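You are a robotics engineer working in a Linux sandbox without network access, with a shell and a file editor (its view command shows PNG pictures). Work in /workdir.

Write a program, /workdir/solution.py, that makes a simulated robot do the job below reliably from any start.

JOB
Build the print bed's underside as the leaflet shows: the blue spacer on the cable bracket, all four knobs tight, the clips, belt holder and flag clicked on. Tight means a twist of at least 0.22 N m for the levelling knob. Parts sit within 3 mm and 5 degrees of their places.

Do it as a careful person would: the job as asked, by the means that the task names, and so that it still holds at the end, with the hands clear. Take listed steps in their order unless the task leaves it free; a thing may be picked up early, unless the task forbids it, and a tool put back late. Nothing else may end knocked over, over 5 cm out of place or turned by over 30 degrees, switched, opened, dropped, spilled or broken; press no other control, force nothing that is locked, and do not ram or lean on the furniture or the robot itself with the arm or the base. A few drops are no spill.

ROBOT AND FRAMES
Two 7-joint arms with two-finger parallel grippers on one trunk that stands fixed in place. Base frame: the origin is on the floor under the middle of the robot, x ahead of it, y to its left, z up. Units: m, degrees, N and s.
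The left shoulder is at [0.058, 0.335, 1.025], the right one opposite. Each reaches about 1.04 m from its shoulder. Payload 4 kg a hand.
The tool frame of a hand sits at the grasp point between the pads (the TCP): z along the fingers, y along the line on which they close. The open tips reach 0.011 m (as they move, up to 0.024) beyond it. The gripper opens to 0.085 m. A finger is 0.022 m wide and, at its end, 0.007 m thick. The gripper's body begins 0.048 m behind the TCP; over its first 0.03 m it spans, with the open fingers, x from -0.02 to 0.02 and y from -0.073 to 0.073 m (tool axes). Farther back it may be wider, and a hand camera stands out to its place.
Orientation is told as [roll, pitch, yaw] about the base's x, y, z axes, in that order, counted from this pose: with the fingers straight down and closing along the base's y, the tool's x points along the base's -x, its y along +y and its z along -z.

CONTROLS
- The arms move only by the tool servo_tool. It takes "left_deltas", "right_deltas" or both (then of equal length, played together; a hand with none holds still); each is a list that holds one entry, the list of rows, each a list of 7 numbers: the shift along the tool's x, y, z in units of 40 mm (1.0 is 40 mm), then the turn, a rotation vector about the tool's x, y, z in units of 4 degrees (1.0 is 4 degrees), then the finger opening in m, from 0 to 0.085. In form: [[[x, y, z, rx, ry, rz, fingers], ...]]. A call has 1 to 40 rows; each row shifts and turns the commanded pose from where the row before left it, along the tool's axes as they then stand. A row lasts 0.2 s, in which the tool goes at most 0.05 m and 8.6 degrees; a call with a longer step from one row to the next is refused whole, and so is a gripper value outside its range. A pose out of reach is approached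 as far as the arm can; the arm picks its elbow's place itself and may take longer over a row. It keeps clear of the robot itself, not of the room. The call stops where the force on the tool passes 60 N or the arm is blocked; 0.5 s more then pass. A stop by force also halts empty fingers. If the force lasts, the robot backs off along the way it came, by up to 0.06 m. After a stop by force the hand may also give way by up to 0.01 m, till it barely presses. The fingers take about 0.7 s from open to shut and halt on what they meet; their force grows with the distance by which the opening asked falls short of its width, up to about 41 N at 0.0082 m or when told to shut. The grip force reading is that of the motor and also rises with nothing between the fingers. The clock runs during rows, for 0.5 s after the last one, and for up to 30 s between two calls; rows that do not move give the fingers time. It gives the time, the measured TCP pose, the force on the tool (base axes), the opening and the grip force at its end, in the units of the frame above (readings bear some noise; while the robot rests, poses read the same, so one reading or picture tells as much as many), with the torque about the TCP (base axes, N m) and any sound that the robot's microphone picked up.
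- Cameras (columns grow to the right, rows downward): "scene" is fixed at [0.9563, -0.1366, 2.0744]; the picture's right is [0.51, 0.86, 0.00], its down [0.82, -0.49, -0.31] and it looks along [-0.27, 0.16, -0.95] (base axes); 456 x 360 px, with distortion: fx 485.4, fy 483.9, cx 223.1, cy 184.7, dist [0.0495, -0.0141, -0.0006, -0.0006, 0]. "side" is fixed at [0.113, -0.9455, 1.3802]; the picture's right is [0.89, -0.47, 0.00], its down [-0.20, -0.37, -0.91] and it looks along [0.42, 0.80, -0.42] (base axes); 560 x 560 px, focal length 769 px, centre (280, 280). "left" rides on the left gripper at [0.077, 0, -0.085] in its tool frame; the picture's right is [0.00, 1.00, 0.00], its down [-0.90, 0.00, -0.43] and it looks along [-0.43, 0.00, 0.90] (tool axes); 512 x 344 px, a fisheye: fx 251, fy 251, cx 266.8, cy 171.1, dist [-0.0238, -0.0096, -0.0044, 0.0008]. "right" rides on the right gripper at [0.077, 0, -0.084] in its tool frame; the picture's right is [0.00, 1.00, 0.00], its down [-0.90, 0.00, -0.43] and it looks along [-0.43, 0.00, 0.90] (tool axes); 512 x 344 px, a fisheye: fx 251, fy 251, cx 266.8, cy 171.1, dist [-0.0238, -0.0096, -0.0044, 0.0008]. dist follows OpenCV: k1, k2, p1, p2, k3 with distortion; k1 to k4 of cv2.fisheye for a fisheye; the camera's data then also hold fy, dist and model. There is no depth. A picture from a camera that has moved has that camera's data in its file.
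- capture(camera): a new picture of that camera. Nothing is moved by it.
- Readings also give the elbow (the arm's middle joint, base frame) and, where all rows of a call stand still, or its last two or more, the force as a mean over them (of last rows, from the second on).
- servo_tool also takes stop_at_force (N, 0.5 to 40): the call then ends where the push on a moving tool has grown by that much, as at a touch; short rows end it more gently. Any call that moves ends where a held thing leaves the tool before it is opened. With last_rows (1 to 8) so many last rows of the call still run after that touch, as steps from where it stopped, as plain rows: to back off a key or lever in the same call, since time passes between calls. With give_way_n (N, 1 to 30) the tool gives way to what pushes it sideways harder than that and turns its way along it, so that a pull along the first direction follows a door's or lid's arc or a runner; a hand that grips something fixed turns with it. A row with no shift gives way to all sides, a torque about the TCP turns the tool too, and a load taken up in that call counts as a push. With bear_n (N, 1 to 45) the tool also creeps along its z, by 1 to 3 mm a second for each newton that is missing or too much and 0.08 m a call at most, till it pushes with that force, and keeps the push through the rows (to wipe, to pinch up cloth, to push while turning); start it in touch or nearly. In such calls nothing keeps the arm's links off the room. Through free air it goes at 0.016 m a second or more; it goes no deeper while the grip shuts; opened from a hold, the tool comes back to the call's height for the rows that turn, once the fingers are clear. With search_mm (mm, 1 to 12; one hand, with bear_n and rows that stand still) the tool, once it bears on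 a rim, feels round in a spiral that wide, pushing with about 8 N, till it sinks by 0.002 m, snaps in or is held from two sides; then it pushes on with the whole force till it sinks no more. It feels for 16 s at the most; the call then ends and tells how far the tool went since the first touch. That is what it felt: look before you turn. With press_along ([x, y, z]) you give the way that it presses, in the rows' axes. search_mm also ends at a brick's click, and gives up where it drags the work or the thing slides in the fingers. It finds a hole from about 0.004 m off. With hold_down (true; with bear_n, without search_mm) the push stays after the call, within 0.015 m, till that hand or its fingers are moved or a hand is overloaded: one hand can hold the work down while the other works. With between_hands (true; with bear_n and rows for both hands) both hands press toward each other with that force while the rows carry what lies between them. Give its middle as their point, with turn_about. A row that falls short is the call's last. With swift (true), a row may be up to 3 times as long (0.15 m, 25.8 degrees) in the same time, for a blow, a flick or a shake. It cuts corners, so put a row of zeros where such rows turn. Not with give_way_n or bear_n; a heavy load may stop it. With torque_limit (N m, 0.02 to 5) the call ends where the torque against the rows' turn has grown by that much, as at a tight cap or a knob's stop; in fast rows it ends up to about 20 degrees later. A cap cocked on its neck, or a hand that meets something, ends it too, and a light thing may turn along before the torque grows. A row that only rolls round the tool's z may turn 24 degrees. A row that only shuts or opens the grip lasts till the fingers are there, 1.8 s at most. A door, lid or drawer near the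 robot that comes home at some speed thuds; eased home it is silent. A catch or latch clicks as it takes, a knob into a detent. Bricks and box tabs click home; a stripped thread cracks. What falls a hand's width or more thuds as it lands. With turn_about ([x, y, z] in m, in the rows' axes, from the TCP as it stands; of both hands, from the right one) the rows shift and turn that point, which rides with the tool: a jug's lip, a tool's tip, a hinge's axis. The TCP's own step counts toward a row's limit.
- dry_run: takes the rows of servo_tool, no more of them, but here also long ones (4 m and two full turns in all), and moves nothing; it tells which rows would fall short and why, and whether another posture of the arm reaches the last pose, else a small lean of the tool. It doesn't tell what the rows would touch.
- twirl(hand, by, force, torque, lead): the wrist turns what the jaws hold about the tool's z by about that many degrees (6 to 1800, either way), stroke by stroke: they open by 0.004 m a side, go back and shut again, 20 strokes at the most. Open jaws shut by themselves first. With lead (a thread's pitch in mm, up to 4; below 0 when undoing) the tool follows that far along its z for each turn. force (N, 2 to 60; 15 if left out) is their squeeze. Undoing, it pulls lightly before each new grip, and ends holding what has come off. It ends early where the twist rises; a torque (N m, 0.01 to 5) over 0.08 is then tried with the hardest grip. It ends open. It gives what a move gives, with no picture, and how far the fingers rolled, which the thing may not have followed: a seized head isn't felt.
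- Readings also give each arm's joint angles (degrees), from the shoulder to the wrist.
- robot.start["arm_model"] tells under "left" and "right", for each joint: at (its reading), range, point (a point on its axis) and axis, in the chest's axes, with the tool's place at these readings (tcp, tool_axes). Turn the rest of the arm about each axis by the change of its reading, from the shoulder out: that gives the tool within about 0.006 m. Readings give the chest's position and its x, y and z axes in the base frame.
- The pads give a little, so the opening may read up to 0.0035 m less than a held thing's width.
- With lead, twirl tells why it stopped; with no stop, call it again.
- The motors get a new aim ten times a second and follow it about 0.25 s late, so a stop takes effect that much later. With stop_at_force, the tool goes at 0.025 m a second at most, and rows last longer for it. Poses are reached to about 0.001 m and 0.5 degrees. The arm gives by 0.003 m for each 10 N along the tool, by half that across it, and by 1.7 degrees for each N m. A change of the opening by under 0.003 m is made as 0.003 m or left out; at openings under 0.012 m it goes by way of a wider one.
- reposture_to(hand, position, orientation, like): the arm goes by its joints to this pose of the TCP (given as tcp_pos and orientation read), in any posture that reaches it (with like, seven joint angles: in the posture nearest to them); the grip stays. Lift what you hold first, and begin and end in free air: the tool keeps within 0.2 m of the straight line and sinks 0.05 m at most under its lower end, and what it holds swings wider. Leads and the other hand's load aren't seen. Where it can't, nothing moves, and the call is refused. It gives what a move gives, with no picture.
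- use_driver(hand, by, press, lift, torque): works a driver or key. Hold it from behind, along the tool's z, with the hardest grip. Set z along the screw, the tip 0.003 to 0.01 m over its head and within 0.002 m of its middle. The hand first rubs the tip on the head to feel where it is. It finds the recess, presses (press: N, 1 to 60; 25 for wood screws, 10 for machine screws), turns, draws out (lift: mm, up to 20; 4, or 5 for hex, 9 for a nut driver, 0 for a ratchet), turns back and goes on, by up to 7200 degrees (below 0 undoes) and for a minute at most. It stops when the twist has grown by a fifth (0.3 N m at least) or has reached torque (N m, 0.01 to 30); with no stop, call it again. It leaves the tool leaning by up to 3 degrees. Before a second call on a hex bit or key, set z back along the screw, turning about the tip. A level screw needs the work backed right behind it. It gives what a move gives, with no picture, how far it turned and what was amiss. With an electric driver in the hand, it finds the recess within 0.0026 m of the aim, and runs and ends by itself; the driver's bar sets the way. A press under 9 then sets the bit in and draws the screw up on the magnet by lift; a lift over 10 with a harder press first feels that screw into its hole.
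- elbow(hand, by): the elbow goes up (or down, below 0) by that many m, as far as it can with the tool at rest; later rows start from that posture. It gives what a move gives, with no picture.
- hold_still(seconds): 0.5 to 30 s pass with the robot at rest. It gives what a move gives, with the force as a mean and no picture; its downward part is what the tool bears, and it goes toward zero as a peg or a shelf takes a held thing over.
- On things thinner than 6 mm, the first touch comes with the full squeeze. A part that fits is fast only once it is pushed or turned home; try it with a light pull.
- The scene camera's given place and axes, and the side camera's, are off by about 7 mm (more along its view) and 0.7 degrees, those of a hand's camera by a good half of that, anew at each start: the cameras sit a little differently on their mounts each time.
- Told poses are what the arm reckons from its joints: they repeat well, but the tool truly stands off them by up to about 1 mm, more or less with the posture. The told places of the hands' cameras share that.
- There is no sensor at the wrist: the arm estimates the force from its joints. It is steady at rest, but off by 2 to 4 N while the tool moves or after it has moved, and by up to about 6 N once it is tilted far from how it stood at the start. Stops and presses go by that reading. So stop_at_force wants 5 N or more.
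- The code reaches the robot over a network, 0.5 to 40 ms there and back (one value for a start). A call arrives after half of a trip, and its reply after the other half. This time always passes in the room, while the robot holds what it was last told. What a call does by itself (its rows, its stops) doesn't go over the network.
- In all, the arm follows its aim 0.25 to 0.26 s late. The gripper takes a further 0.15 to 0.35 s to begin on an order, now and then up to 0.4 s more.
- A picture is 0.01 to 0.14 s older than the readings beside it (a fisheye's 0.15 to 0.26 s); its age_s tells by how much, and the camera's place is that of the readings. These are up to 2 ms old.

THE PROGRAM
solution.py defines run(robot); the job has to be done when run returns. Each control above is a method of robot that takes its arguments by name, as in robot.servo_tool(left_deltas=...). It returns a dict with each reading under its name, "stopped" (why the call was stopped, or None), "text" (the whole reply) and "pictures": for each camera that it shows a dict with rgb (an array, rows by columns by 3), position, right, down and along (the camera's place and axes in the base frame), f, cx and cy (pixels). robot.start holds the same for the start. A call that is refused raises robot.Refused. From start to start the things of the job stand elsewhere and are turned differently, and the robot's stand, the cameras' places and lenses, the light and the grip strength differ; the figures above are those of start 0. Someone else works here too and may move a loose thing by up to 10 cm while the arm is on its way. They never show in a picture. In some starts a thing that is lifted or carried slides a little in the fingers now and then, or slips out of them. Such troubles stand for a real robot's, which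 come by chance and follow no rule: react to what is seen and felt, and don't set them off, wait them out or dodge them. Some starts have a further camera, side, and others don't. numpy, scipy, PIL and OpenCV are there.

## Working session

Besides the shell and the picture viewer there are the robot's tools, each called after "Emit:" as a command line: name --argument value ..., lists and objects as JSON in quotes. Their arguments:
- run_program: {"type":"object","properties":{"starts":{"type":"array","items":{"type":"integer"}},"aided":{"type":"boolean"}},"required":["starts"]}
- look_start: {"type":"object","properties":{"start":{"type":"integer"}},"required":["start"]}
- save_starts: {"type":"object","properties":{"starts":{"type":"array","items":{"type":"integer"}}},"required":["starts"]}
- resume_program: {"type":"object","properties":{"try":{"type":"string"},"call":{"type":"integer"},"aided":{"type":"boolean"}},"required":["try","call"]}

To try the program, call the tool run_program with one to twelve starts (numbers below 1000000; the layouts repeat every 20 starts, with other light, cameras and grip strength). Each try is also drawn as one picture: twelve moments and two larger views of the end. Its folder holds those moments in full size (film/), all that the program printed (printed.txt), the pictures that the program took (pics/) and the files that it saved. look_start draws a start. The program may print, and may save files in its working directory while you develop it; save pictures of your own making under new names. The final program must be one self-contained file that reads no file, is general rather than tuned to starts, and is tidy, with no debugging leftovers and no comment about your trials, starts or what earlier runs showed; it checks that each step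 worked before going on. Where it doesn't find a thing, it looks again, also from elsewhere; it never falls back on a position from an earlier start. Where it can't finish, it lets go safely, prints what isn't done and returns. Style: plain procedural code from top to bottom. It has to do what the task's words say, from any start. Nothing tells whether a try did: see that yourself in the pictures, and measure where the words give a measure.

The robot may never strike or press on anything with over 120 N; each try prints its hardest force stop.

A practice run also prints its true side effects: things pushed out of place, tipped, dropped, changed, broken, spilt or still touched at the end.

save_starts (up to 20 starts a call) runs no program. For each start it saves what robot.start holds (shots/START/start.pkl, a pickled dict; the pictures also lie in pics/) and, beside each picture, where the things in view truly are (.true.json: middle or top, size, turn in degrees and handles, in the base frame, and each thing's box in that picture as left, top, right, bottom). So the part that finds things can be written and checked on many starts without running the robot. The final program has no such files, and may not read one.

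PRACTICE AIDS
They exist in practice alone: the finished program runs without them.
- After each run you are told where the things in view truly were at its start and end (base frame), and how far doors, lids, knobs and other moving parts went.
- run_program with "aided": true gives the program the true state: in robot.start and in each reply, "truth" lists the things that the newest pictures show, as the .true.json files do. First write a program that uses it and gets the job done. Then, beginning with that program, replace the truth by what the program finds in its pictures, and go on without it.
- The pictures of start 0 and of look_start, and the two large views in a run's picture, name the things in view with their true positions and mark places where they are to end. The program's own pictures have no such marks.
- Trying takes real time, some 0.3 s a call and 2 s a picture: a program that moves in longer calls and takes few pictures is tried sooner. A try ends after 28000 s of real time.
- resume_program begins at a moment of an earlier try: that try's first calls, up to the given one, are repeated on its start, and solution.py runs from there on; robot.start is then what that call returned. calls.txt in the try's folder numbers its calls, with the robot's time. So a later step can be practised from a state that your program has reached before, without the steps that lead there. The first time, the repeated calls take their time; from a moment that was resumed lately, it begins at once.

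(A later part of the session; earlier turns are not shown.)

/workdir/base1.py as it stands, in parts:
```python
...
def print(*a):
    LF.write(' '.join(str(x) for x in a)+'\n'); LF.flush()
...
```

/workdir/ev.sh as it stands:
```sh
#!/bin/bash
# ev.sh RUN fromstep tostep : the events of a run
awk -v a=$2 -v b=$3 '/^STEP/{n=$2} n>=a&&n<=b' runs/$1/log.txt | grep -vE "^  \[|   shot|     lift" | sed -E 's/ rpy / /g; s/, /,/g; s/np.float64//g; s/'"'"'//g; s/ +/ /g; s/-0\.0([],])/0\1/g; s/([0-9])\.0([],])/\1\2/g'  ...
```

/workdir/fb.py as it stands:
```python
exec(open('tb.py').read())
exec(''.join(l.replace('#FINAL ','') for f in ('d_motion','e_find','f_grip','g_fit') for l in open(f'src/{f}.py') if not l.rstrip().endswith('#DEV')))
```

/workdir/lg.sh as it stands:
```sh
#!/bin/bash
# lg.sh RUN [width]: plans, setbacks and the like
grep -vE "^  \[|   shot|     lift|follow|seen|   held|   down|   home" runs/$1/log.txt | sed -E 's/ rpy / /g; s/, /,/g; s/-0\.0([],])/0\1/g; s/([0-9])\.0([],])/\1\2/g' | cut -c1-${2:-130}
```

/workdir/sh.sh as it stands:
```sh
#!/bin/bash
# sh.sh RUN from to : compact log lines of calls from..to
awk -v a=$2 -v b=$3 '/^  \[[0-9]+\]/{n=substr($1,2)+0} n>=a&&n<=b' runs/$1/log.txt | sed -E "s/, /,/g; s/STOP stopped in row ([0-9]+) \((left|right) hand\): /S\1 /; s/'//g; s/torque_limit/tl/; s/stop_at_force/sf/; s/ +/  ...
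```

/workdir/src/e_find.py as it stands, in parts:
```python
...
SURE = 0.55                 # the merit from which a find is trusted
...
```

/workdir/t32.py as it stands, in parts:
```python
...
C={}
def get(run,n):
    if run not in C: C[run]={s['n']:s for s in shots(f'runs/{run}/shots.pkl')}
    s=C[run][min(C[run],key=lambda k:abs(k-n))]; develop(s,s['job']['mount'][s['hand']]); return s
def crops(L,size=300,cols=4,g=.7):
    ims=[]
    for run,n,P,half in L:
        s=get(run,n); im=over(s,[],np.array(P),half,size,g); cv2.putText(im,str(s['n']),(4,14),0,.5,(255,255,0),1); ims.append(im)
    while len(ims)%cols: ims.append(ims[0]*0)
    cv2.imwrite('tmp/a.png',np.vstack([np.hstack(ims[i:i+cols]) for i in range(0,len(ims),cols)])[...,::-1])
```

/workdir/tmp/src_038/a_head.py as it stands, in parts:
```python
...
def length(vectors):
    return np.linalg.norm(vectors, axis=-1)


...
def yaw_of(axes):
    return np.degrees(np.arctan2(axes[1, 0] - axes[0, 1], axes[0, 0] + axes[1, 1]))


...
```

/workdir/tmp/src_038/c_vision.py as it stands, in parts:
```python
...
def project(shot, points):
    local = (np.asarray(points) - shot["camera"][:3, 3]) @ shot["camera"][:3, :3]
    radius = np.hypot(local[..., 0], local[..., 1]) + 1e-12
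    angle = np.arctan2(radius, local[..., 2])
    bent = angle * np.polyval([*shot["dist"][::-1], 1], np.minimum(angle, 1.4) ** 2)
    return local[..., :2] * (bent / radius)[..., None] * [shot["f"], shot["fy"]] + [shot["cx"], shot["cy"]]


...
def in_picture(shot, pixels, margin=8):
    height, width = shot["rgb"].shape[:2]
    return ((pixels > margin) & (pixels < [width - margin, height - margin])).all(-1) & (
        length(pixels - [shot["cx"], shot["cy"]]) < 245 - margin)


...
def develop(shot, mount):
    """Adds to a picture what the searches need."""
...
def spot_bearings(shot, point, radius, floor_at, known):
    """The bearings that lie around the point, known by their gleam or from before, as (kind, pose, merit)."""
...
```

```bash
cd /workdir; ./ev.sh 041_start35 0 1 150 | head -60; ./lg.sh 041_start35 | grep -n "check cable\|STEP"
```

```text
calib right 0.69
calib right 0.73
calib right 0.69
calib left 0.75
calib left 0.69
calib left 0.75
mounts [0.5,1.2,-10] [-0.3,-0.1,0.2] [0.3,2.8,-0.7] [-0.5,0,0] bed [689.6,74.4,750.2] [0,0,0]
 felt bed -0.8
mounts [0.4,1,-9.2] [-0.3,-0.1,0.2] [0.4,2.7,0.1] [-0.5,0,0] bed [689.8,74.4,749.4] [0,0,0]
STEP 0 cable bracket call 29 t 52.9
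 follow bed 0.84 [690.3,73.5,749.5] [0,0,-0.1]
 seen [(carriage,[715,362.1,761.7],0,0,0.69),(cable bracket,[827.9,223.9,749.4],-89,0,0.49),(blue spacer,[777.4,223.8,749.4],0,0,0.73),(red spacer,[63
 follow bed 0.7 [690.3,75.4,749] [0,0,0]
 seen [(flag,[637.1,-137.7,749.4],2,0,0.89),(flag,[697.2,-271.3,749.4],111,0,0.57),(flag,[767.2,-215.1,749.4],90,0,0.59),(knob,[701,-73.4,749.4],2,0,0
 follow bed 0.77 [690.6,73.9,749.3] [0,0,-0.1]
 seen [(carriage,[715,363.3,760.3],0,0,0.72),(cable bracket,[827.8,224.4,749.4],-90,0,0.7),(blue spacer,[777.3,224.6,749.4],2,0,0.8),(red spacer,[636.
 seen [(cable bracket,[826.8,224.4,749.4],-90,0,0.81),(cable bracket,[826.8,224.4,749.4],-90,0,0.56)]
 plan left pitch 8 cost 37.0 0 take [822.6,199.7,781.3] [-170,-8,-90.1]
 DROP at row 14 of 21
 SETBACK it slipped out of the fingers
 follow bed 0.76 [690.1,74.1,749.6] [0,0,0]
 follow bed 0.78 [690.1,74.1,749.6] [0,0,0]
 check cable bracket 0.0 False
 follow bed 0.77 [689.5,73.9,749.6] [0,0,0]
 follow bed 0.78 [689.5,73.9,749.6] [0,0,0]
 check cable bracket 0.0 False
 follow bed 0.75 [690,73.9,749.3] [0,0,0]
 seen [(cable bracket,[809.6,152.1,749.4],167,0,0.43),(blue spacer,[776.6,224.1,749.4],3,0,0.75),(red spacer,[635.6,224,749.4],-5,0,0.87),(red spacer,
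 follow bed 0.77 [690.4,73.9,749.2] [0,0,-0.1]
 seen [(carriage,[715,363.3,759.9],0,0,0.74),(cable bracket,[771.6,155.6,753.4],-9,0,0.48),(blue spacer,[777.3,224.1,749.4],3,0,0.78),(red spacer,[636
 follow bed 0.76 [690.1,74.2,749.5] [0,0,0]
 seen [(red spacer,[635.8,224.7,749.4],-5,0,0.82),(red spacer,[682.9,224.6,749.4],3,0,0.8),(red spacer,[730.3,224.4,749.4],1,0,0.58),(knob,[701.2,-74.
 follow bed 0.82 [690.5,73.4,749.4] [0,0,-0.1]
 seen [(carriage,[715.1,361.8,761.5],0,0,0.68),(blue spacer,[777.4,223.6,749.4],5,0,0.75),(red spacer,[636.2,223.8,749.4],-3,0,0.88),(red spacer,[683.
 follow bed 0.83 [690.4,73.5,749.4] [0,0,-0.2]
 seen [(red spacer,[636,224.1,749.4],-2,0,0.81),(red spacer,[683.2,224,749.4],3,0,0.75),(red spacer,[730.6,223.6,749.4],0,0,0.58),(red spacer,[636,224
 follow bed 0.81 [689.5,74.6,749.5] [0,0,0.1]
 seen [(flag,[636.8,-137.8,749.4],2,0,0.92),(flag,[768.5,-284.8,756.8],98,90,0.55),(flag,[767,-211,749.4],112,0,0.61),(knob,[700.7,-73.7,749.4],3,0,0.
 follow bed 0.77 [691,76,749.1] [0,0,0.2]
 seen [(flag,[637.6,-137.5,749.4],2,0,0.78),(knob,[702,-73.2,749.4],3,0,0.7),(knob,[772.4,-73.3,749.4],4,0,0.67),(belt holder,[637.7,-73.2,749.4],90,0
 follow bed 0.75 [690.8,73,749.4] [0,0,0]
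 seen [(carriage,[715.4,361.7,761.5],0,0,0.7)]
 follow bed 0.69 [690.5,75.7,749] [0,0,0]
 seen [(flag,[637.3,-137.3,749.4],0,0,0.92),(flag,[697.3,-270.7,749.4],111,0,0.56),(flag,[768,-214.8,749.4],90,0,0.6),(knob,[701.4,-73,749.4],2,0,0.71
 follow bed 0.71 [691.5,76.3,749.4] [0,0,-0.1]
 seen [(flag,[637.3,-137.1,749.4],-2,0,0.92),(flag,[700.6,-271.4,749.4],68,0,0.47),(flag,[768.8,-272.7,749.4],102,0,0.55),(knob,[701.1,-143.1,749.4],-
 follow bed 0.0 [691.5,76.3,749.4] [0,0,-0.1]
 seen []
 follow bed 0.0 [691.5,76.3,749.4] [0,0,-0.1]
 seen [(flag,[713.2,-271.1,756.8],-169,90,0.56),(flag,[765.6,-277,749.4],63,0,0.61),(bearing,[701.3,-271.8,750.3],1,0,0.78),(bearing,[701.2,-272,750.3
 follow bed 0.8 [689.5,73.9,749.2] [0,0,0.1]
 seen [(cable bracket,[772.2,164.1,749.4],-22,0,0.65),(blue spacer,[776.6,224,749.4],4,0,0.75),(red spacer,[729.7,224,749.4],1,0,0.77),(red spacer,[72
 seen [(cable bracket,[769.6,157.5,749.4],-12,0,0.61)]
 plan left pitch 8 cost 29.2 0 take [794.6,156.6,781.3] [170,-8,-11.6]
 held 0.29 [0,0.4,0] [0,-0.1,0.1]
 follow bed 0.77 [689.8,73.8,749.6] [0,0,0]
 down 7 off [0.9,-0.1,3.3] entry 28.0
 down 11 off [1.1,-0.1,3.3] entry 28.0
 home off [1.1,-0.2,3.4] 
 follow bed 0.74 [689.6,73.9,749.6] [0,0,0]
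10:STEP 0 cable bracket call 29 t 52.9
14:   check cable bracket 0.0 False
15:   check cable bracket 0.0 False
17:   check cable bracket 0.48 [0.1,0.4,0.2] [0.1,0,-0.9]
18:STEP 1 blue spacer call 113 t 213.6
21:STEP 2 red spacer call 127 t 231.8
29:STEP 3 red spacer call 158 t 284.0
33:STEP 4 red spacer call 178 t 319.4
36:STEP 5 carriage call 192 t 338.1
39:   check cable bracket 0.0 False
40:   check cable bracket 0.23 [0.1,0.2,2.1] [-0.1,0,3.3]
41:   check cable bracket 0.43 [0.4,0.3,-0.3] [-0.1,0.1,0]
42:   check cable bracket 0.0 False
43:   check cable bracket 0.34 [-0.4,0.4,0.1] [0,0,-0.5]
44:STEP 6 knob call 224 t 395.8
54:STEP 7 bearing call 342 t 662.0
62:STEP 8 bearing call 382 t 738.9
71:STEP 9 bearing call 415 t 808.7
78:STEP 10 clip call 866 t 1562.2
81:STEP 11 clip call 882 t 1589.0
84:STEP 12 clip call 896 t 1612.4
88:STEP 13 belt holder call 912 t 1638.5
92:STEP 14 flag call 932 t 1674.2
```

```bash
cd /workdir && cat t32.py; ./sh.sh 041_start35 96 127 200 | grep -v "lift\|seen"
```

```text
exec(open('fb.py').read())
C={}
def get(run,n):
    if run not in C: C[run]={s['n']:s for s in shots(f'runs/{run}/shots.pkl')}
    s=C[run][min(C[run],key=lambda k:abs(k-n))]; develop(s,s['job']['mount'][s['hand']]); return s
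def crops(L,size=300,cols=4,g=.7):
    ims=[]
    for run,n,P,half in L:
        s=get(run,n); im=over(s,[],np.array(P),half,size,g); cv2.putText(im,str(s['n']),(4,14),0,.5,(255,255,0),1); ims.append(im)
    while len(ims)%cols: ims.append(ims[0]*0)
    cv2.imwrite('tmp/a.png',np.vstack([np.hstack(ims[i:i+cols]) for i in range(0,len(ims),cols)])[...,::-1])
 [96] t188.2 r 8 [427.8,-444.7,1024.7] [0.1,-4.9,-54.8] F [-0.5,2.1,-0.5] Tz 0.0 g 85.2 0.1 q7 133 
 [97] t191.7 l 14 [782.2,134.3,902.2] [-5.4,9.5,114.8] F [-0.6,-0.5,-0.7] Tz -0.06 g 85.2 0.1 q7 47 
 [98] t192.6 l 2 [782.0,134.2,902.7] [-5.4,9.5,114.8] F [-0.5,-0.4,-1.0] Tz -0.06 g 85.2 0.1 q7 47 
 shot 99 left
 follow bed 0.8 [689.5,73.9,749.2] rpy [-0.0,-0.0,0.1]
 [100] t196.2 l 9 [796.5,156.9,835.0] [4.9,9.0,158.3] F [-0.7,-1.0,0.3] Tz -0.04 g 37.9 0.0 q7 9 
 shot 101 left
 plan left pitch 8 cost 29.2 0 take [794.6,156.6,781.3] rpy [170.0,-8.0,-11.6]
 [102] t198.8 l 6 [794.6,156.9,810.6] [9.8,8.1,168.2] F [-1.1,-1.3,-1.2] Tz -0.02 g 37.9 0.0 q7 1 
 [103] t200.7 l 7 {sf: 10} [794.7,156.6,781.2] [10.2,7.9,168.8] F [-1.0,-0.7,2.0] Tz 0.24 g 37.9 0.0 q7 1 
 [104] t202.0 l 2 [794.9,156.6,781.7] [10.2,7.9,168.8] F [-0.6,-0.7,1.6] Tz 0.05 g 19.9 36.7 q7 1 
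 [105] t204.9 l 12 [788.7,149.3,814.9] [0.3,8.1,-179.7] F [-1.5,0.0,0.7] Tz -0.05 g 19.9 36.9 q7 -18 
 shot 106 left
 held 0.29 [0.0,0.4,0.0] rpy [0.0,-0.1,0.1]
 follow bed 0.77 [689.8,73.8,749.6] rpy [-0.0,-0.0,-0.0]
 [107] t206.2 l 2 [789.4,148.9,813.0] [-0.1,8.1,179.9] F [0.0,0.4,0.2] Tz -0.06 g 19.9 36.9 q7 -18 
 [108] t207.0 l 1 [790.3,149.6,810.5] [-0.1,8.1,180.0] F [-0.5,-0.9,1.3] Tz 0.04 g 19.9 37.1 q7 -17 
 [109] t209.1 l 8 {sf: 7} [790.7,148.9,785.5] [0.0,8.1,179.9] F [-2.4,-0.5,7.0] Tz 0.29 g 19.9 36.9 q7 -18 
 down 7 off [0.9,-0.1,3.3] entry 28.0
 [110] t210.0 l 2 {sf: 11} [790.9,148.9,785.5] [0.1,8.1,180.0] F [-3.1,-0.8,11.9] Tz 0.31 g 19.9 36.9 q7 -18 
 down 11 off [1.1,-0.1,3.3] entry 28.0
 home off [1.1,-0.2,3.4] 
 [111] t211.4 l 2 [789.5,149.6,775.7] [0.1,8.1,180.0] F [-0.1,-1.3,0.0] Tz -0.12 g 31.2 0.0 q7 -18 
 [112] t213.6 l 8 [789.2,149.5,826.4] [0.1,8.1,180.0] F [-1.9,-1.0,-1.8] Tz -0.11 g 31.2 0.0 q7 -17 
 shot 113 left
 follow bed 0.74 [689.6,73.9,749.6] rpy [-0.0,-0.0,0.0]
 check cable bracket 0.48 [0.1,0.4,0.2] rpy [0.1,-0.0,-0.9]
STEP 1 blue spacer call 113 t 213.6
 [114] t215.4 l 5 [775.1,223.6,834.3] [-0.1,3.9,-176.2] F [-0.3,0.0,-0.9] Tz 0.14 g 34.3 0.1 q7 -16 
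 shot 115 left
 plan left pitch 4 cost 11.7 0 take [775.4,223.9,779.2] rpy [180.0,-4.0,5.1]
 [116] t217.2 l 3 [775.1,223.8,806.8] [-0.1,3.9,-175.2] F [0.5,-0.3,1.0] Tz 0.02 g 34.3 0.0 q7 -17 
 [117] t219.1 l 7 {sf: 10} [775.0,223.9,779.7] [-0.1,3.9,-175.2] F [-0.6,-1.7,2.5] Tz 0.19 g 34.3 0.0 q7 -18 
 [118] t220.6 l 2 [775.0,223.9,779.9] [-0.1,3.9,-175.2] F [-0.8,-1.7,2.8] Tz 0.19 g 13.2 36.7 q7 -18 
 [119] t223.6 l 12 [763.2,148.6,816.9] [-0.1,4.0,-179.9] F [0.5,-1.3,0.8] Tz 0.17 g 13.2 36.8 q7 -18 
 shot 120 left
 held 0.39 [0.3,0.2,0.0] rpy [-0.0,-0.0,-0.0]
 follow bed 0.76 [689.8,74.1,749.7] rpy [-0.0,-0.0,0.0]
 [121] t224.6 l 2 [763.6,149.0,815.7] [-0.1,4.1,-179.9] F [1.2,-1.3,2.2] Tz 0.15 g 13.2 36.7 q7 -18 
 [122] t225.3 l 1 [763.6,149.4,815.4] [0.0,4.2,-179.9] F [1.5,-1.7,3.5] Tz 0.15 g 13.2 36.9 q7 -18 
 [123] t226.5 l 7 {sf: 7} [761.6,149.3,808.5] [-0.1,4.0,-179.9] F [0.0,-0.2,-0.9] Tz 0.01 g 15.6 36.5 q7 -18 S3 the force on the tool changed by as much as was asked; the c 
 down 7 off [-1.2,0.1,20.3] entry 24.0
 [124] t228.2 l 6 {sf: 11} [763.1,149.0,787.6] [-0.1,4.0,-179.9] F [-1.1,-0.5,3.2] Tz 0.14 g 16.1 36.8 q7 -18 
 down 11 off [0.3,-0.2,-0.6] entry 24.0
 home off [0.2,-0.1,-0.3] 
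 [125] t229.7 l 2 [763.0,149.0,787.6] [-0.1,4.0,-179.9] F [-1.2,-0.5,1.0] Tz 0.19 g 26.8 0.0 q7 -18 
 [126] t231.8 l 8 [763.5,149.4,837.5] [-0.1,4.1,-179.9] F [-0.1,-1.4,-1.1] Tz -0.23 g 26.8 0.1 q7 -18 
 shot 127 left
 follow bed 0.84 [690.0,73.9,749.5] rpy [-0.0,-0.0,0.1]
 check blue spacer 0.51 [0.0,0.0,0.2] rpy [-0.0,-0.0,-0.1]
STEP 2 red spacer call 127 t 231.8
```

```bash
cd /workdir && python - <<'EOF'
exec(open('t32.py').read())
P=(0.785,0.15,0.76)
crops([('041_start35',n,P,0.05) for n in (52,99,101,106,113,127,207,224)])
EOF
```

```text
(no output)
```

View /workdir/tmp/a.png

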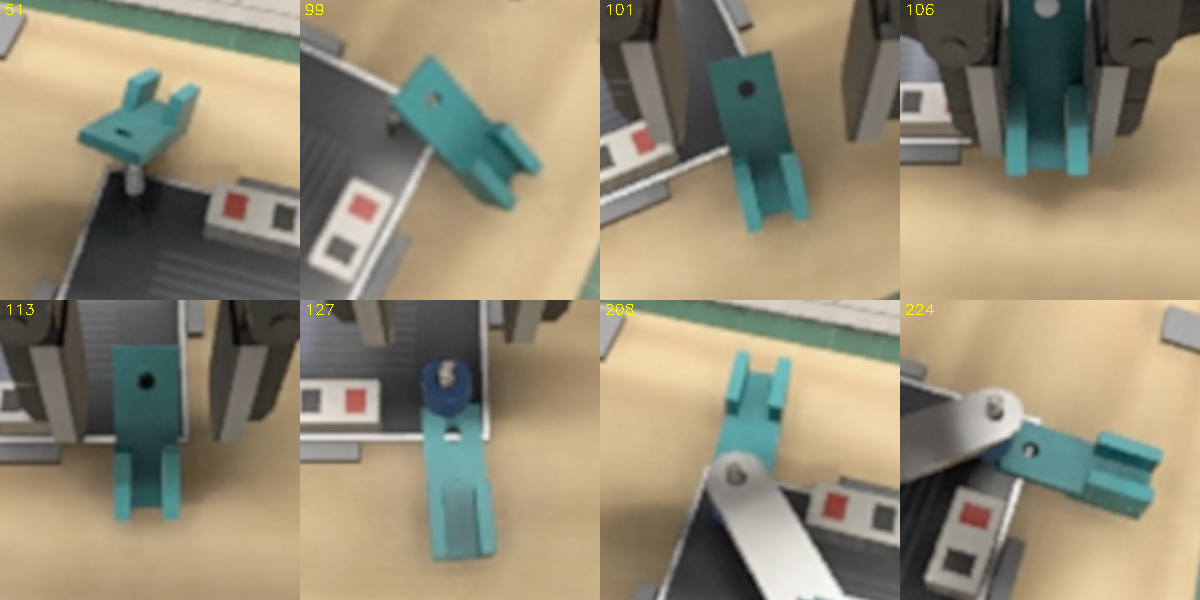

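```bash
cd /workdir; ./lg.sh 041_start36 | sed -n '/STEP 13/,$p' | head -30; ./ev.sh 041_start36 13 13 200 | grep -v follow | head -50
```

```text
STEP 13 belt holder call 546 t 1049.5
  plan left pitch 0 cost 2.8 0 take [637.8,-73,777.4] [180,0,179.9]
  DROP at row 12 of 24
  SETBACK it slipped out of the fingers
   check belt holder 0.0 False
   check belt holder 0.0 False
  plan shift right cost 55.1 [646.3,-6.2,761.6] [85.5,0.2,43.7] take [657.1,-17.6,781.4] [180,-20,133.7]
  set down [646.2,-67.5,756.9] [85.5,0.2,-56.3]
  plan shift right cost 46.5 [630.2,-78.5,756.9] [90,0,124.3] take [636.2,-74.5,775.9] [180,-10,34.3]
  set down [647.8,-74,756.9] [90,0,-95.7]
  plan shift right cost 46.5 [628.2,-72.3,756.9] [90,0,84.8] take [635.4,-73,775.9] [180,-10,-5.2]
  set down [647.8,-73.9,756.9] [90,0,-95.2]
  plan shift right cost 46.5 [628.9,-71.9,756.9] [90,0,84] take [636.1,-72.7,775.9] [180,-10,-6]
  set down [647.8,-74.1,756.9] [90,0,-96]
  plan shift right cost 46.5 [629.3,-71.8,756.9] [90,0,82.8] take [636.4,-72.7,775.9] [180,-10,-7.2]
  set down [647.8,-74.3,756.9] [90,0,-97.2]
  plan shift right cost 46.5 [628.7,-72,756.9] [90,0,82.1] take [635.8,-73,775.9] [180,-10,-7.9]
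  set down [647.8,-74.4,756.9] [90,0,-97.9]
GAVE UP no belt holder can be found and taken
STEP 14 flag call 637 t 1251.3
  plan right pitch 0 cost 1.2 0 take [638.4,-138,777] [180,0,1.3]
  DROP at row 1 of 20
  SETBACK it slipped out of the fingers
   check flag 0.0 False
   check flag 0.0 False
  plan right pitch 0 cost 1.1 0 take [639.2,-139.6,777] [180,0,-3.6]
   check flag 0.79 [-0.1,0.1,0.4] [0,0,0.2]
STEP 13 belt holder call 546 t 1049.5
 seen [(belt holder,[637.8,-73,749],90,0,0.68),(belt holder,[637.8,-73,749],90,0,0.53),(belt holder,[637.8,-73,749],90,0,0.56)]
 plan left pitch 0 cost 2.8 0 take [637.8,-73,777.4] [180,0,179.9]
 DROP at row 12 of 24
 SETBACK it slipped out of the fingers
 check belt holder 0.0 False
 check belt holder 0.0 False
 seen [(flag,[637.8,-136.4,749],1,0,0.88),(belt holder,[653.5,-13.6,773.1],-176,180,0.72),(flag,[637.8,-136.4,749],1,0,0.56)]
 seen [(belt holder,[646.3,-6.2,761.6],43,85,0.76)]
 plan shift right cost 55.1 [646.3,-6.2,761.6] [85.5,0.2,43.7] take [657.1,-17.6,781.4] [180,-20,133.7]
 set down [646.2,-67.5,756.9] [85.5,0.2,-56.3]
 seen [(flag,[638.5,-138.4,749],3,0,0.84),(belt holder,[646.3,-67.8,756.9],-56,85,0.74),(flag,[638.5,-138.4,749],3,0,0.56),(belt holder,[646.3,-67.8,756.9],-56,85,0.56)]
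 seen [(belt holder,[630.2,-78.5,756.9],124,90,0.75)]
 plan shift right cost 46.5 [630.2,-78.5,756.9] [90,0,124.3] take [636.2,-74.5,775.9] [180,-10,34.3]
 set down [647.8,-74,756.9] [90,0,-95.7]
 seen [(flag,[638.5,-138.1,749],0,0,0.84),(belt holder,[629,-72.4,756.9],85,90,0.72),(flag,[638.5,-138.1,749],0,0,0.56),(belt holder,[647.5,-74,756.9],-95,90,0.52)]
 seen [(belt holder,[628.2,-72.3,756.9],85,90,0.82),(belt holder,[628.2,-72.2,756.9],84,90,0.56)]
 plan shift right cost 46.5 [628.2,-72.3,756.9] [90,0,84.8] take [635.4,-73,775.9] [180,-10,-5.2]
 set down [647.8,-73.9,756.9] [90,0,-95.2]
 seen [(flag,[638.6,-138.2,749],1,0,0.83),(belt holder,[629.3,-72.2,756.9],85,90,0.73),(flag,[638.6,-138.2,749],1,0,0.56),(belt holder,[648,-73.9,756.9],-95,90,0.54)]
 seen [(belt holder,[628.9,-71.9,756.9],84,90,0.87),(belt holder,[628.9,-71.9,756.9],84,90,0.56)]
 plan shift right cost 46.5 [628.9,-71.9,756.9] [90,0,84] take [636.1,-72.7,775.9] [180,-10,-6]
 set down [647.8,-74.1,756.9] [90,0,-96]
 seen [(flag,[638.8,-138.2,749],1,0,0.84),(belt holder,[649,-73.9,756.9],-95,90,0.75),(flag,[638.7,-138.1,749],0,0,0.56),(belt holder,[649,-73.9,756.9],-95,90,0.56)]
 seen [(belt holder,[629.3,-71.8,756.9],83,90,0.72),(belt holder,[649.5,-74.1,756.9],-96,90,0.56)]
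 plan shift right cost 46.5 [629.3,-71.8,756.9] [90,0,82.8] take [636.4,-72.7,775.9] [180,-10,-7.2]
 set down [647.8,-74.3,756.9] [90,0,-97.2]
 seen [(flag,[638.8,-138.3,749],0,0,0.83),(belt holder,[628.9,-72.1,756.9],82,90,0.75),(flag,[638.7,-138.3,749],0,0,0.56),(belt holder,[648.4,-74.7,756.9],-97,90,0.56)]
 seen [(belt holder,[628.7,-72,756.9],82,90,0.86),(belt holder,[628.7,-72,756.9],82,90,0.56)]
 plan shift right cost 46.5 [628.7,-72,756.9] [90,0,82.1] take [635.8,-73,775.9] [180,-10,-7.9]
 set down [647.8,-74.4,756.9] [90,0,-97.9]
 seen [(flag,[638.5,-138.1,749],-1,0,0.85),(belt holder,[628.9,-72.2,756.9],83,90,0.77),(flag,[638.5,-138.1,749],-1,0,0.56),(belt holder,[648.7,-74.8,756.9],-97,90,0.56)]
GAVE UP no belt holder can be found and taken
```

```bash
cd /workdir && grep -h "home off" runs/035_start*/log.txt runs/030_start*/log.txt | grep -v snap | sed -E 's/.*\[(.*)\].*/\1/' | awk -F, '{print int($3*2+100.5)/2-50}' | sort -n | uniq -c
```

```text
      2 -1.5
     24 -1
     52 -0.5
     97 0
     16 0.5
     14 1
      6 1.5
      3 2
      2 2.5
      1 3
```

```bash
cd /workdir && grep -B2 "plan shift" runs/041_start36/log.txt | grep shot | tail -6 | tr '\n' ' '; python - <<'EOF'
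exec(open('t32.py').read())
import re,subprocess
ns=[int(x) for x in re.findall(r'shot (\d+)',subprocess.getoutput('grep -B2 "plan shift" runs/041_start36/log.txt | grep shot | tail -5'))]
P=(0.638,-0.074,0.757)
crops([('041_start36',n,P,0.03) for n in ns],size=260,cols=5,g=1)
EOF
```

```text
   shot 567 left    shot 580 right    shot 592 right    shot 604 right    shot 616 right    shot 628 right 
```

View /workdir/tmp/a.png

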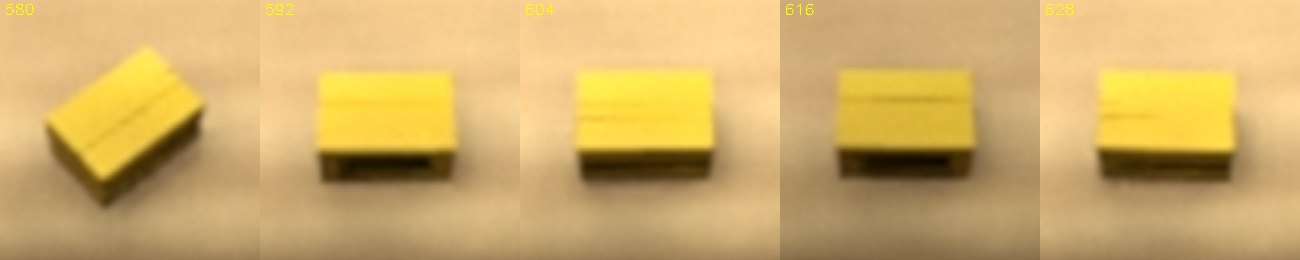

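```bash
cd /workdir && sed -n '/^def first_guesses/,/^def gleams/p' src/c_vision.py | head -130
```

```text
def first_guesses(shot, kind, patch, centre, span, floor):
    """The few resting poses whose outlines and edges suit the patch best."""
    guesses, starts = [], []
    for rest, period in RESTS[kind][kind == "bearing":]:       # a lying bearing is known by its gleam
        for yaw in range(0, period, 12):
            axes = turn(z=yaw) @ turn(*rest)
            height = middle_of(kind, resting(kind, axes, UP, floor))[2]
            pose = resting(kind, axes, cast(shot, centre, height), floor)
            guesses.append((overlap(shot, kind, pose, patch, centre, span) - 0.08 * any(rest), pose))
    guesses.sort(key=lambda guess: -guess[0])
    for share, guess in guesses[:16]:
        if share > max(0.3, guesses[0][0] - 0.15):
            pose, strength = sweep(shot, kind, guess, grid(0.004, 0.001))
            starts.append((share + strength, pose))
    return [pose for _, pose in sorted(starts, key=lambda start: -start[0])[:4]]


def floors_under(shot, pixel, floor_at):
    """The heights of what a part at this pixel may lie on."""
    return {floor_at(cast(shot, pixel, floor_at(None) + height)) for height in (0.01, 0.035)}


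def explain(shot, kind, patch, floor, known):
    """The resting pose of this kind of part that explains the patch best: (merit, kind, pose)."""
    pixels, best = np.argwhere(patch)[:, ::-1], (0.0, kind, None)
    centre = pixels.mean(0)
    span = span_of(shot, kind, cast(shot, centre, floor))
    known = [pose for other, pose, _ in known
             if other == kind != "bearing" and length(project(shot, middle_of(kind, pose)) - centre) < span / 3]
    guesses = known + [sweep(shot, kind, pose, grid(0.003, 0.001))[0] for pose in known]
    if span > 14 and 0.06 < len(pixels) / span ** 2 < 0.8:
        guesses += first_guesses(shot, kind, patch, centre, span, floor)
    for count, guess in enumerate(guesses):
        about = frame(middle_of(kind, guess))
        pose, support = fit(shot, kind, guess, about, FLAT_SLACK, (), REACHES[3:])
        merit = (overlap(shot, kind, pose, patch, centre, span) + support) / 2
        merit += 0.05 * (count < 2 * len(known)) - 0.06 * (tilt_of(pose) > 10)
        best = max(best, (merit, kind, pose), key=itemgetter(0))
    return best


def halves(patch):
    rows, columns = np.indices(patch.shape)
    for angle in np.radians(range(0, 360, 30)):
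        across = columns * np.cos(angle) + rows * np.sin(angle)
        yield patch & (across > np.median(across[patch]))


def parts_in(shot, kinds, patch, floor_at, known):
    """The part that the patch shows, or the two, since things that touch show as one. Gives (merit, kind, pose)."""
    def best_of(pieces):
        options = product(kinds, pieces, floors_under(shot, centre, floor_at))
        return max((explain(shot, kind, piece, floor, known) for kind, piece, floor in options), key=itemgetter(0))

    centre = np.argwhere(patch).mean(0)[::-1]
    whole, place = best_of([patch]), cast(shot, centre, floor_at(None))
    if whole[0] > 0.66 or "flag" in kinds or not 0.42 < patch.sum() / span_of(shot, kinds[0], place) ** 2 < 1.7:
        return [whole]
    one = best_of(halves(patch))
    if one[0] < 0.45:
        return [whole]
    rest = [piece for piece, _ in blobs(patch & ~grown(outline_mask(shot, *one[1:]), 3))]
    two = [one] + ([best_of([max(rest, key=np.sum)])] if rest else [])
    two = [best_of([patch & grown(outline_mask(shot, kind, pose), 7)]) for merit, kind, pose in two if merit > 0.3]
    two = [(merit - 0.04, kind, pose) for merit, kind, pose in two]
    return two if max(two, key=itemgetter(0))[0] > whole[0] + 0.04 else [whole]


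def perched(shot, kind, pose, patch, others):
    """The part as it lies aslant on something higher than its floor: (merit, kind, pose)."""
    middle, best = middle_of(kind, pose), (0.0, kind, pose)
    ray, centre, span = shot["camera"][:3, 3] - middle, project(shot, middle), span_of(shot, kind, middle)
    for lift in np.outer((0, 0.005, 0.01), ray / ray[2]):
        found, support = fit(shot, kind, shifted(pose, lift), frame(middle + lift), FREE_SLACK, others, REACHES[3:])
        merit = (overlap(shot, kind, found, patch, centre, span) + support) / 2 - 0.07
        best = max(best, (merit, kind, found), key=itemgetter(0))
    return best


def gleams(shot, point, radius):
```

```bash
cd /workdir; ./ev.sh 041_start35 7 9 400 | grep -v "follow\|down\|held" | python -c "
import sys,re
for l in sys.stdin:
    if l.startswith(' seen'):
        b=re.findall(r'\(bearing,[^)]*\)',l)
        print(' seen',' '.join(x[9:-1] for x in b)[:130])
    else: print(l.rstrip()[:130])
" | uniq | head -70; grep -n "shot" runs/041_start35/log.txt | awk '$3>380 && $3<520 {printf "%s ",$3}'
```

```text
STEP 7 bearing call 342 t 662.0
 seen [701.9,-273.7,750.3],0,0,0.81 [701.9,-273.7,750.3],0,0,0.51
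 plan right pitch 28 cost 43.9 0 take [701.8,-284.7,781.7] [-180,-28,89.5]
 DROP at row 13 of 25
 SETBACK it slipped out of the fingers
 check bearing 0.0 False
 seen [707.6,-32,750.3],0,0,0.85
 seen [707.6,-28.8,750.3],-1,0,0.54 [707.6,-29.1,750.3],-1,0,0.39
 seen [770.5,-215.3,750.3],1,0,0.69 [707.3,-31.9,750.3],0,0,0.81 [710.2,-18.2,750.3],171,0,0.28
 seen [707.6,-28.6,750.3],0,0,0.62 [684.2,-16.7,750.3],-1,0,0.03 [707.7,-29.4,750.3],-2,0,0.28
 plan left pitch 8 cost 40.9 21 take [707.6,-25.3,780.6] [180,-8,-89.8]
 home off [0.6,0.6,-2.1]
 check bearing 0.75 [0,-0.7,0.4] [0.1,0.1,0.4]
STEP 8 bearing call 382 t 738.9
 seen [770,-213.1,750.3],1,0,0.86 [770,-213.1,750.3],1,0,0.56
 plan right pitch 12 cost 26.9 0 take [770,-218,781.1] [180,-12,90.5]
 DROP at row 7 of 25
 SETBACK it slipped out of the fingers
 check bearing 0.0 False
 seen 
 recall bearing [770.3,-273.6,750.3] [0,0,-0.1]
 seen [769.9,-273.3,750.3],-1,0,0.88 [769.9,-273.3,750.3],-1,0,0.58
 plan right pitch 12 cost 17.8 0 take [769.8,-278.2,781.1] [-180,-12,88.9]
 home off [0,0.2,-0.4]
 check bearing 0.62 [0.2,0.2,-0.2] [0,0.1,-0.4]
STEP 9 bearing call 415 t 808.7
 seen [712.6,-224.7,750.3],151,0,0.32
 seen [713.7,-225.8,750.3],150,0,0.33
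 recall bearing [710.8,313.2,750.3] [0,0,-5.4]
 seen [718.1,312.7,750.3],-1,0,0.15
 seen [715.7,132.7,776.3],-2,0,0.43 [661.5,132.9,776.3],0,0,0.43 [665,119.3,754.3],0,0,0.45
 seen [730.7,117.5,754.3],4,0,0.43 [662.3,133.4,776.3],3,0,0.48
 seen [713.6,128.3,776.3],-1,0,0.4 [716.7,123.6,754.3],0,0,0.42 [664.4,131.8,776.3],-1,0,0.54 [662.5,125.3,754.3],-1,0,0.58
 seen [641.7,113.2,776.3],98,0,0.29 [650.5,109.5,754.3],97,0,0.31 [648.4,123.6,776.3],-2,0,0.23
 seen [640.1,107.1,776.3],100,0,0.44 [649.8,108.9,754.3],98,0,0.39
 seen 
 seen [672.6,130.4,776.3],171,0,0.41 [664.1,131.4,776.3],1,0,0.49
 seen [721.3,133.2,776.3],2,0,0.43 [729.9,118.3,754.3],4,0,0.46 [661.8,133.3,776.3],4,0,0.5
 seen [635.6,-141.5,750.3],88,0,0.45
 seen [688.5,24,754.3],-2,0,0.42
 seen [694.1,10.7,776.3],0,0,0.45 [700.5,25.6,754.3],1,0,0.46
 seen 
 seen [716.2,-226.8,750.3],160,0,0.55
 seen 
 seen [715.1,-226.9,750.3],159,0,0.52
 seen 
 seen [713.4,-224.7,750.3],153,0,0.66 [640.4,-133.5,750.3],89,0,0.48
 seen [718.8,-227.6,750.3],154,0,0.21
 seen [713,-223.7,750.3],152,0,0.59 [638.2,-132.7,750.3],89,0,0.46
 seen [713,-224.7,750.3],155,0,0.61 [637.9,-133.3,750.3],91,0,0.54
 seen [714.4,-225,750.3],153,0,0.55 [680.8,27.1,754.3],-1,0,0.41
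 seen [714.6,-222.6,750.3],156,0,0.47
 seen 
 seen [739.1,106.8,776.3],78,0,0.41
 seen 
 seen [737.7,108.1,776.3],81,0,0.4 [718.4,120,754.3],-1,0,0.42
 seen 
 seen [665.3,31.6,776.3],88,0,0.61
 seen [684.6,16.6,776.3],1,0,0.33 [689.6,23.2,754.3],-1,0,0.38 [662.4,25,776.3],89,0,0.3
 seen 
 seen [649,107.5,754.3],102,0,0.41
 seen 
 seen [720.5,-228.6,750.3],152,0,0.5
 seen 
 seen [697.2,19.1,776.3],-2,0,0.27 [692.3,22.9,754.3],-1,0,0.3
 seen 
 seen [722.8,-229.5,750.3],151,0,0.43 [688.9,18.2,776.3],1,0,0.4 [694.9,22.1,754.3],4,0,0.4
 seen [640.1,-140.5,750.3],91,0,0.47 [738.9,101.8,776.3],83,0,0.42
 seen [713.5,-223.6,750.3],152,0,0.48 [694.4,12.6,776.3],-1,0,0.41
 seen [715.6,130,776.3],-2,0,0.54 [714.8,121.6,754.3],-1,0,0.55 [668.5,122.2,754.3],-3,0,0.44
382 385 395 398 402 404 409 415 418 421 424 427 430 433 436 439 442 445 448 451 455 458 461 465 469 473 477 481 484 487 490 493 496 499 503 506 510 514 517 
```

```bash
cd /workdir && python - <<'EOF'
exec(open('t32.py').read())
P=np.array((0.713,-0.225,0.758))
get('041_start35',400)
L=[]
for n,s in C['041_start35'].items():
    if 395<=n<866:
        develop(s,s['job']['mount'][s['hand']])
        px=project(s,P[None]); d=length(s['camera'][:3,3]-P)
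        if in_picture(s,px).all() and d<0.3: L.append((n,round(d,2)))
print(L)
crops([('041_start35',n,P,0.06) for n,_ in L[:18]],size=220,cols=6,g=1)
EOF
```

```text
[(402, np.float64(0.3)), (404, np.float64(0.19)), (418, np.float64(0.2)), (421, np.float64(0.26)), (458, np.float64(0.28)), (461, np.float64(0.27)), (469, np.float64(0.25)), (477, np.float64(0.3)), (496, np.float64(0.27)), (506, np.float64(0.29)), (514, np.float64(0.24)), (517, np.float64(0.21)), (520, np.float64(0.26)), (523, np.float64(0.24)), (526, np.float64(0.28)), (573, np.float64(0.29)), (587, np.float64(0.23)), (615, np.float64(0.28)), (647, np.float64(0.28)), (655, np.float64(0.26)), (669, np.float64(0.23)), (681, np.float64(0.26)), (684, np.float64(0.26)), (687, np.float64(0.25)), (690, np.float64(0.28)), (696, np.float64(0.3)), (744, np.float64(0.29)), (752, np.float64(0.24)), (762, np.float64(0.24)), (765, np.float64(0.26)), (768, np.float64(0.23)), (771, np.float64(0.28)), (829, np.float64(0.28)), (837, np.float64(0.26)), (862, np.float64(0.29))]
```

View /workdir/tmp/a.png

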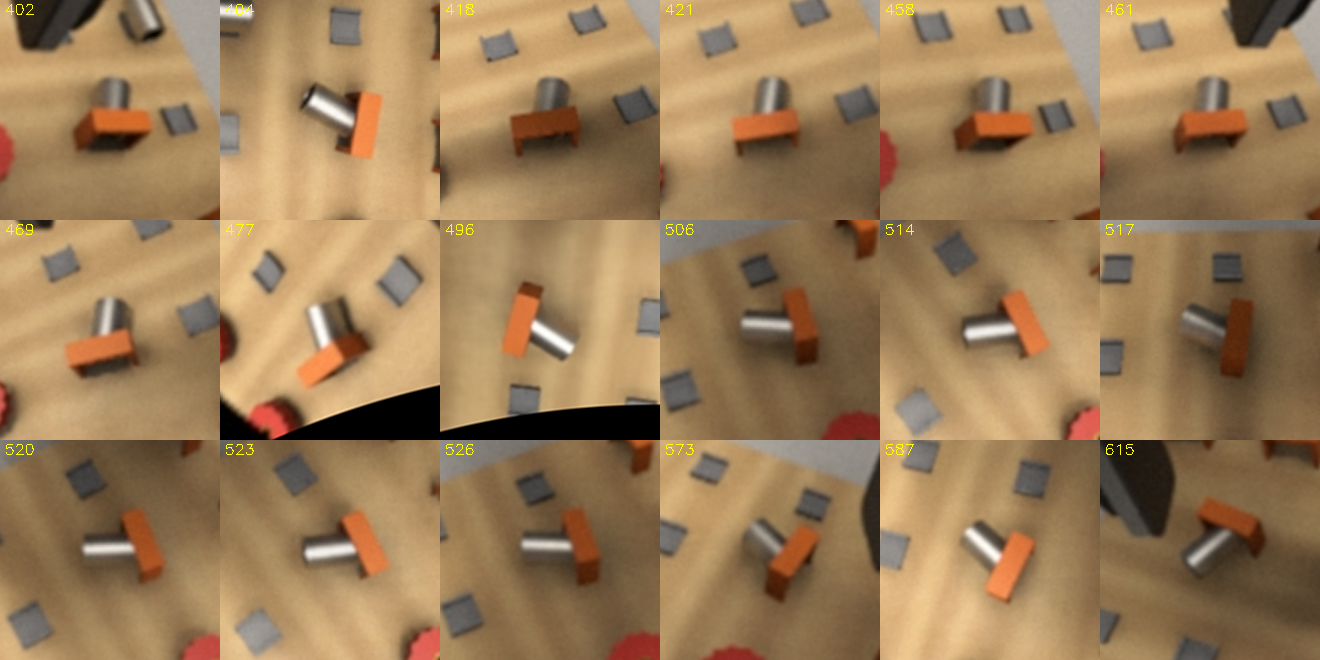

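```bash
cd /workdir && sed -n '/^def gleams/,/^def spot_carriage/p' src/c_vision.py | head -120
```

```text
def gleams(shot, point, radius):
    """Where the level plane through the point shows a short, even gleam on a grey band: (strength, place, yaw)."""
    size = int(radius * 1000) + 30
    plane = np.dstack([*np.indices((2 * size, 2 * size))[::-1] - size, np.zeros((2 * size, 2 * size))]) / 1000
    coloured = (shot["hsv"][..., 1] > 0.5) | colour_mask(shot, "teal")
    layers = np.float32(np.dstack([np.log(shot["tone"].mean(2)), coloured | ~shot["clear"]]))
    top = cv2.remap(layers, np.float32(project(shot, point + plane)), None, cv2.INTER_LINEAR, borderValue=(0, 1))
    maps = []
    for yaw in range(0, 180, 9):
        turning = cv2.getRotationMatrix2D((size, size), yaw, 1)
        view = cv2.warpAffine(top, turning, top.shape[:2], borderValue=(0, 1))
        tone, grey = cv2.blur(view[..., 0], (5, 3)), cv2.blur(view[..., 1], (21, 11)) < 0.15
        near, far = ([np.roll(tone, side * out, 0) for side in BOTH] for out in (4, 7))
        gleam = tone - np.maximum(*far) + 2 * np.minimum(near[0] - far[0], near[1] - far[1]).clip(None, 0)
        beyond = np.maximum(np.roll(gleam, 21, 1), np.roll(gleam, -21, 1)).clip(0)
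        uneven = np.sqrt(cv2.blur(cv2.blur(tone ** 2, (17, 1)) - cv2.blur(tone, (17, 1)) ** 2, (1, 15)).clip(0))
        strength = (cv2.erode(gleam, np.ones((1, 17))) - beyond) / (uneven + 0.04) * grey
        maps.append(cv2.warpAffine(strength, cv2.invertAffineTransform(turning), top.shape[:2]))
    best, yaws = np.max(maps, 0), 9 * np.argmax(maps, 0)
    peaks = zip(*np.nonzero((best == cv2.dilate(best, np.ones((15, 15)))) & (best > 2.5)))
    return [(best[at], point + plane[at], yaws[at]) for at in peaks]


def spot_bearings(shot, point, radius, floor_at, known):
    """The bearings that lie around the point, known by their gleam or from before, as (kind, pose, merit)."""
    found, axis_height = [], MODELS["bearing"]["middle"][2] + CRADLE
    seeds = gleams(shot, np.r_[point[:2], floor_at(None) + axis_height], radius)
    seeds += [(1, middle_of(kind, pose), yaw_of(pose)) for kind, pose, _ in known if kind == "bearing"]
    for strength, place, yaw in seeds:
        pixel, shifts = project(shot, place), grid(0.006, 0.001) * [1, 0.35, 0] @ turn(z=yaw).T
        for floor in floors_under(shot, pixel, floor_at):
            guess = resting("bearing", turn(z=yaw), cast(shot, pixel, floor + axis_height), floor + CRADLE)
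            guess = sweep(shot, "bearing", guess, shifts)[0]
            pose, support = fit(shot, "bearing", guess, guess, [3, 0.4, 0.1, 0.1, 0.1, 5], (), REACHES[4:])
            found.append(("bearing", pose, 0.75 * support + min(strength, 10) / 30))
    return found


def spot_again(shot, kind, pose, others):
    """The part, as (kind, pose, merit), if its edges alone show it where it was: glare may hide its colour."""
    start = sweep(shot, kind, pose, grid(0.003, 0.001), others)[0]
    found, support = fit(shot, kind, start, frame(middle_of(kind, start)), FLAT_SLACK, others, REACHES[3:])
    return [(kind, found, min(support, 0.56))] if support > 0.5 and length((found - pose)[:3, 3]) < 0.003 else []


def spot(shot, colour, floor_at, screens, known, in_question):
    """The loose parts of this colour, as (kind, pose, merit). The screens, the bed first, aren't to be found."""
    mask, found = colourless_mask(shot, screens[0][1]) if colour == "pale" else colour_mask(shot, colour), []
    kinds = [kind for kind in RESTS if PARTS[kind]["colour"] == colour]
    for kind, pose in screens:
        if colour == "pale" or kind in kinds or kind == "carriage" and colour == "teal":
            mask &= ~grown(outline_mask(shot, kind, pose), 5)
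    bed = outline_mask(shot, "sheet", screens[0][1]) | outline_mask(shot, "rim", screens[0][1])
    ground = np.maximum(colour_mask(shot, "wood"), bed * (0.5 if colour == "pale" else 0.9))
    for patch, pixels in blobs(mask):
        place = cast(shot, pixels.mean(0), floor_at(None) + 0.01)
        parts = parts_in(shot, kinds, patch, floor_at, known) if in_question(place) else []
        parts = [part for part in parts if part[0] > 0.42]
        if len(parts) == 1 and colour != "pale" and floor_at(place) > floor_at(None):
            parts = [max(parts[0], perched(shot, *parts[0][1:], patch, screens[1:]), key=itemgetter(0))]
        found += [(kind, pose, merit - oddness(shot, kind, pose, patch, ground)) for merit, kind, pose in parts]
    return found
```

```bash
cd /workdir && rm -rf tmp/src_041 && cp -r src tmp/src_041 && cat > t53.py <<'EOF'
exec(open('t32.py').read())
P=np.array((0.713,-0.225,0.758))
_fit=fit
for n in (402,404,418,421,458,461,469,496,506,514,517,520,523,526,573,587,615):
    s=get('041_start35',n); job=s['job']
    known=[t for t in job['loose'] if t[2]>SURE and t[0]!='bearing']
    out=[]
    for use in (0,1):
        clips=[t[:2] for t in known if t[0]=='clip']*use
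        fit=lambda shot,kind,g,a,sl,o,r:_fit(shot,kind,g,a,sl,clips,r)
        f=[t for t in spot_bearings(s,P,0.05,partial(floor_at,job),known) if length((t[1][:3,3]-P)[:2])<0.015]
        out.append([(mm(p[:2,3]),round(yaw_of(p)),round(float(m),2)) for k,p,m in f])
    print(n,len(clips),*out)
EOF
python t53.py
```

```text
402 3 [] []Traceback (most recent call last):
  File "/workdir/t53.py", line 12, in <module>
    out.append([(mm(p[:2,3]),round(yaw_of(p)),round(float(m),2)) for k,p,m in f])
                 ^^
NameError: name 'mm' is not defined
```

```bash
cd /workdir && sed -i 's/mm(p\[:2,3\])/(p[:2,3]*1000).round().tolist()/' t53.py && python t53.py
```

```text
402 3 [] []
404 3 [([713.0, -225.0], 151, 0.71)] [([713.0, -225.0], 151, 0.76)]
418 3 [] []
421 3 [([713.0, -225.0], 151, 0.35)] [([713.0, -225.0], 151, 0.53)]
458 3 [([714.0, -226.0], 155, 0.4)] [([713.0, -226.0], 155, 0.51)]
461 3 [] []
469 3 [([713.0, -225.0], 152, 0.39)] [([713.0, -225.0], 152, 0.56)]
496 3 [([716.0, -227.0], 161, 0.56)] [([714.0, -226.0], 153, 0.51)]
506 3 [([715.0, -227.0], 157, 0.52)] [([715.0, -226.0], 157, 0.57)]
514 3 [([714.0, -225.0], 153, 0.67)] [([714.0, -225.0], 153, 0.7)]
517 3 [] []
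520 3 [([713.0, -223.0], 151, 0.59)] [([713.0, -224.0], 151, 0.63)]
523 3 [([713.0, -225.0], 155, 0.62)] [([713.0, -225.0], 155, 0.65)]
526 3 [([714.0, -225.0], 153, 0.57)] [([713.0, -225.0], 152, 0.7)]
573 3 [([712.0, -225.0], 157, 0.37)] [([712.0, -226.0], 156, 0.53)]
587 2 [([720.0, -229.0], 153, 0.52)] [([720.0, -228.0], 153, 0.53)]
615 3 [([712.0, -223.0], 151, 0.48)] [([712.0, -223.0], 151, 0.49)]
```

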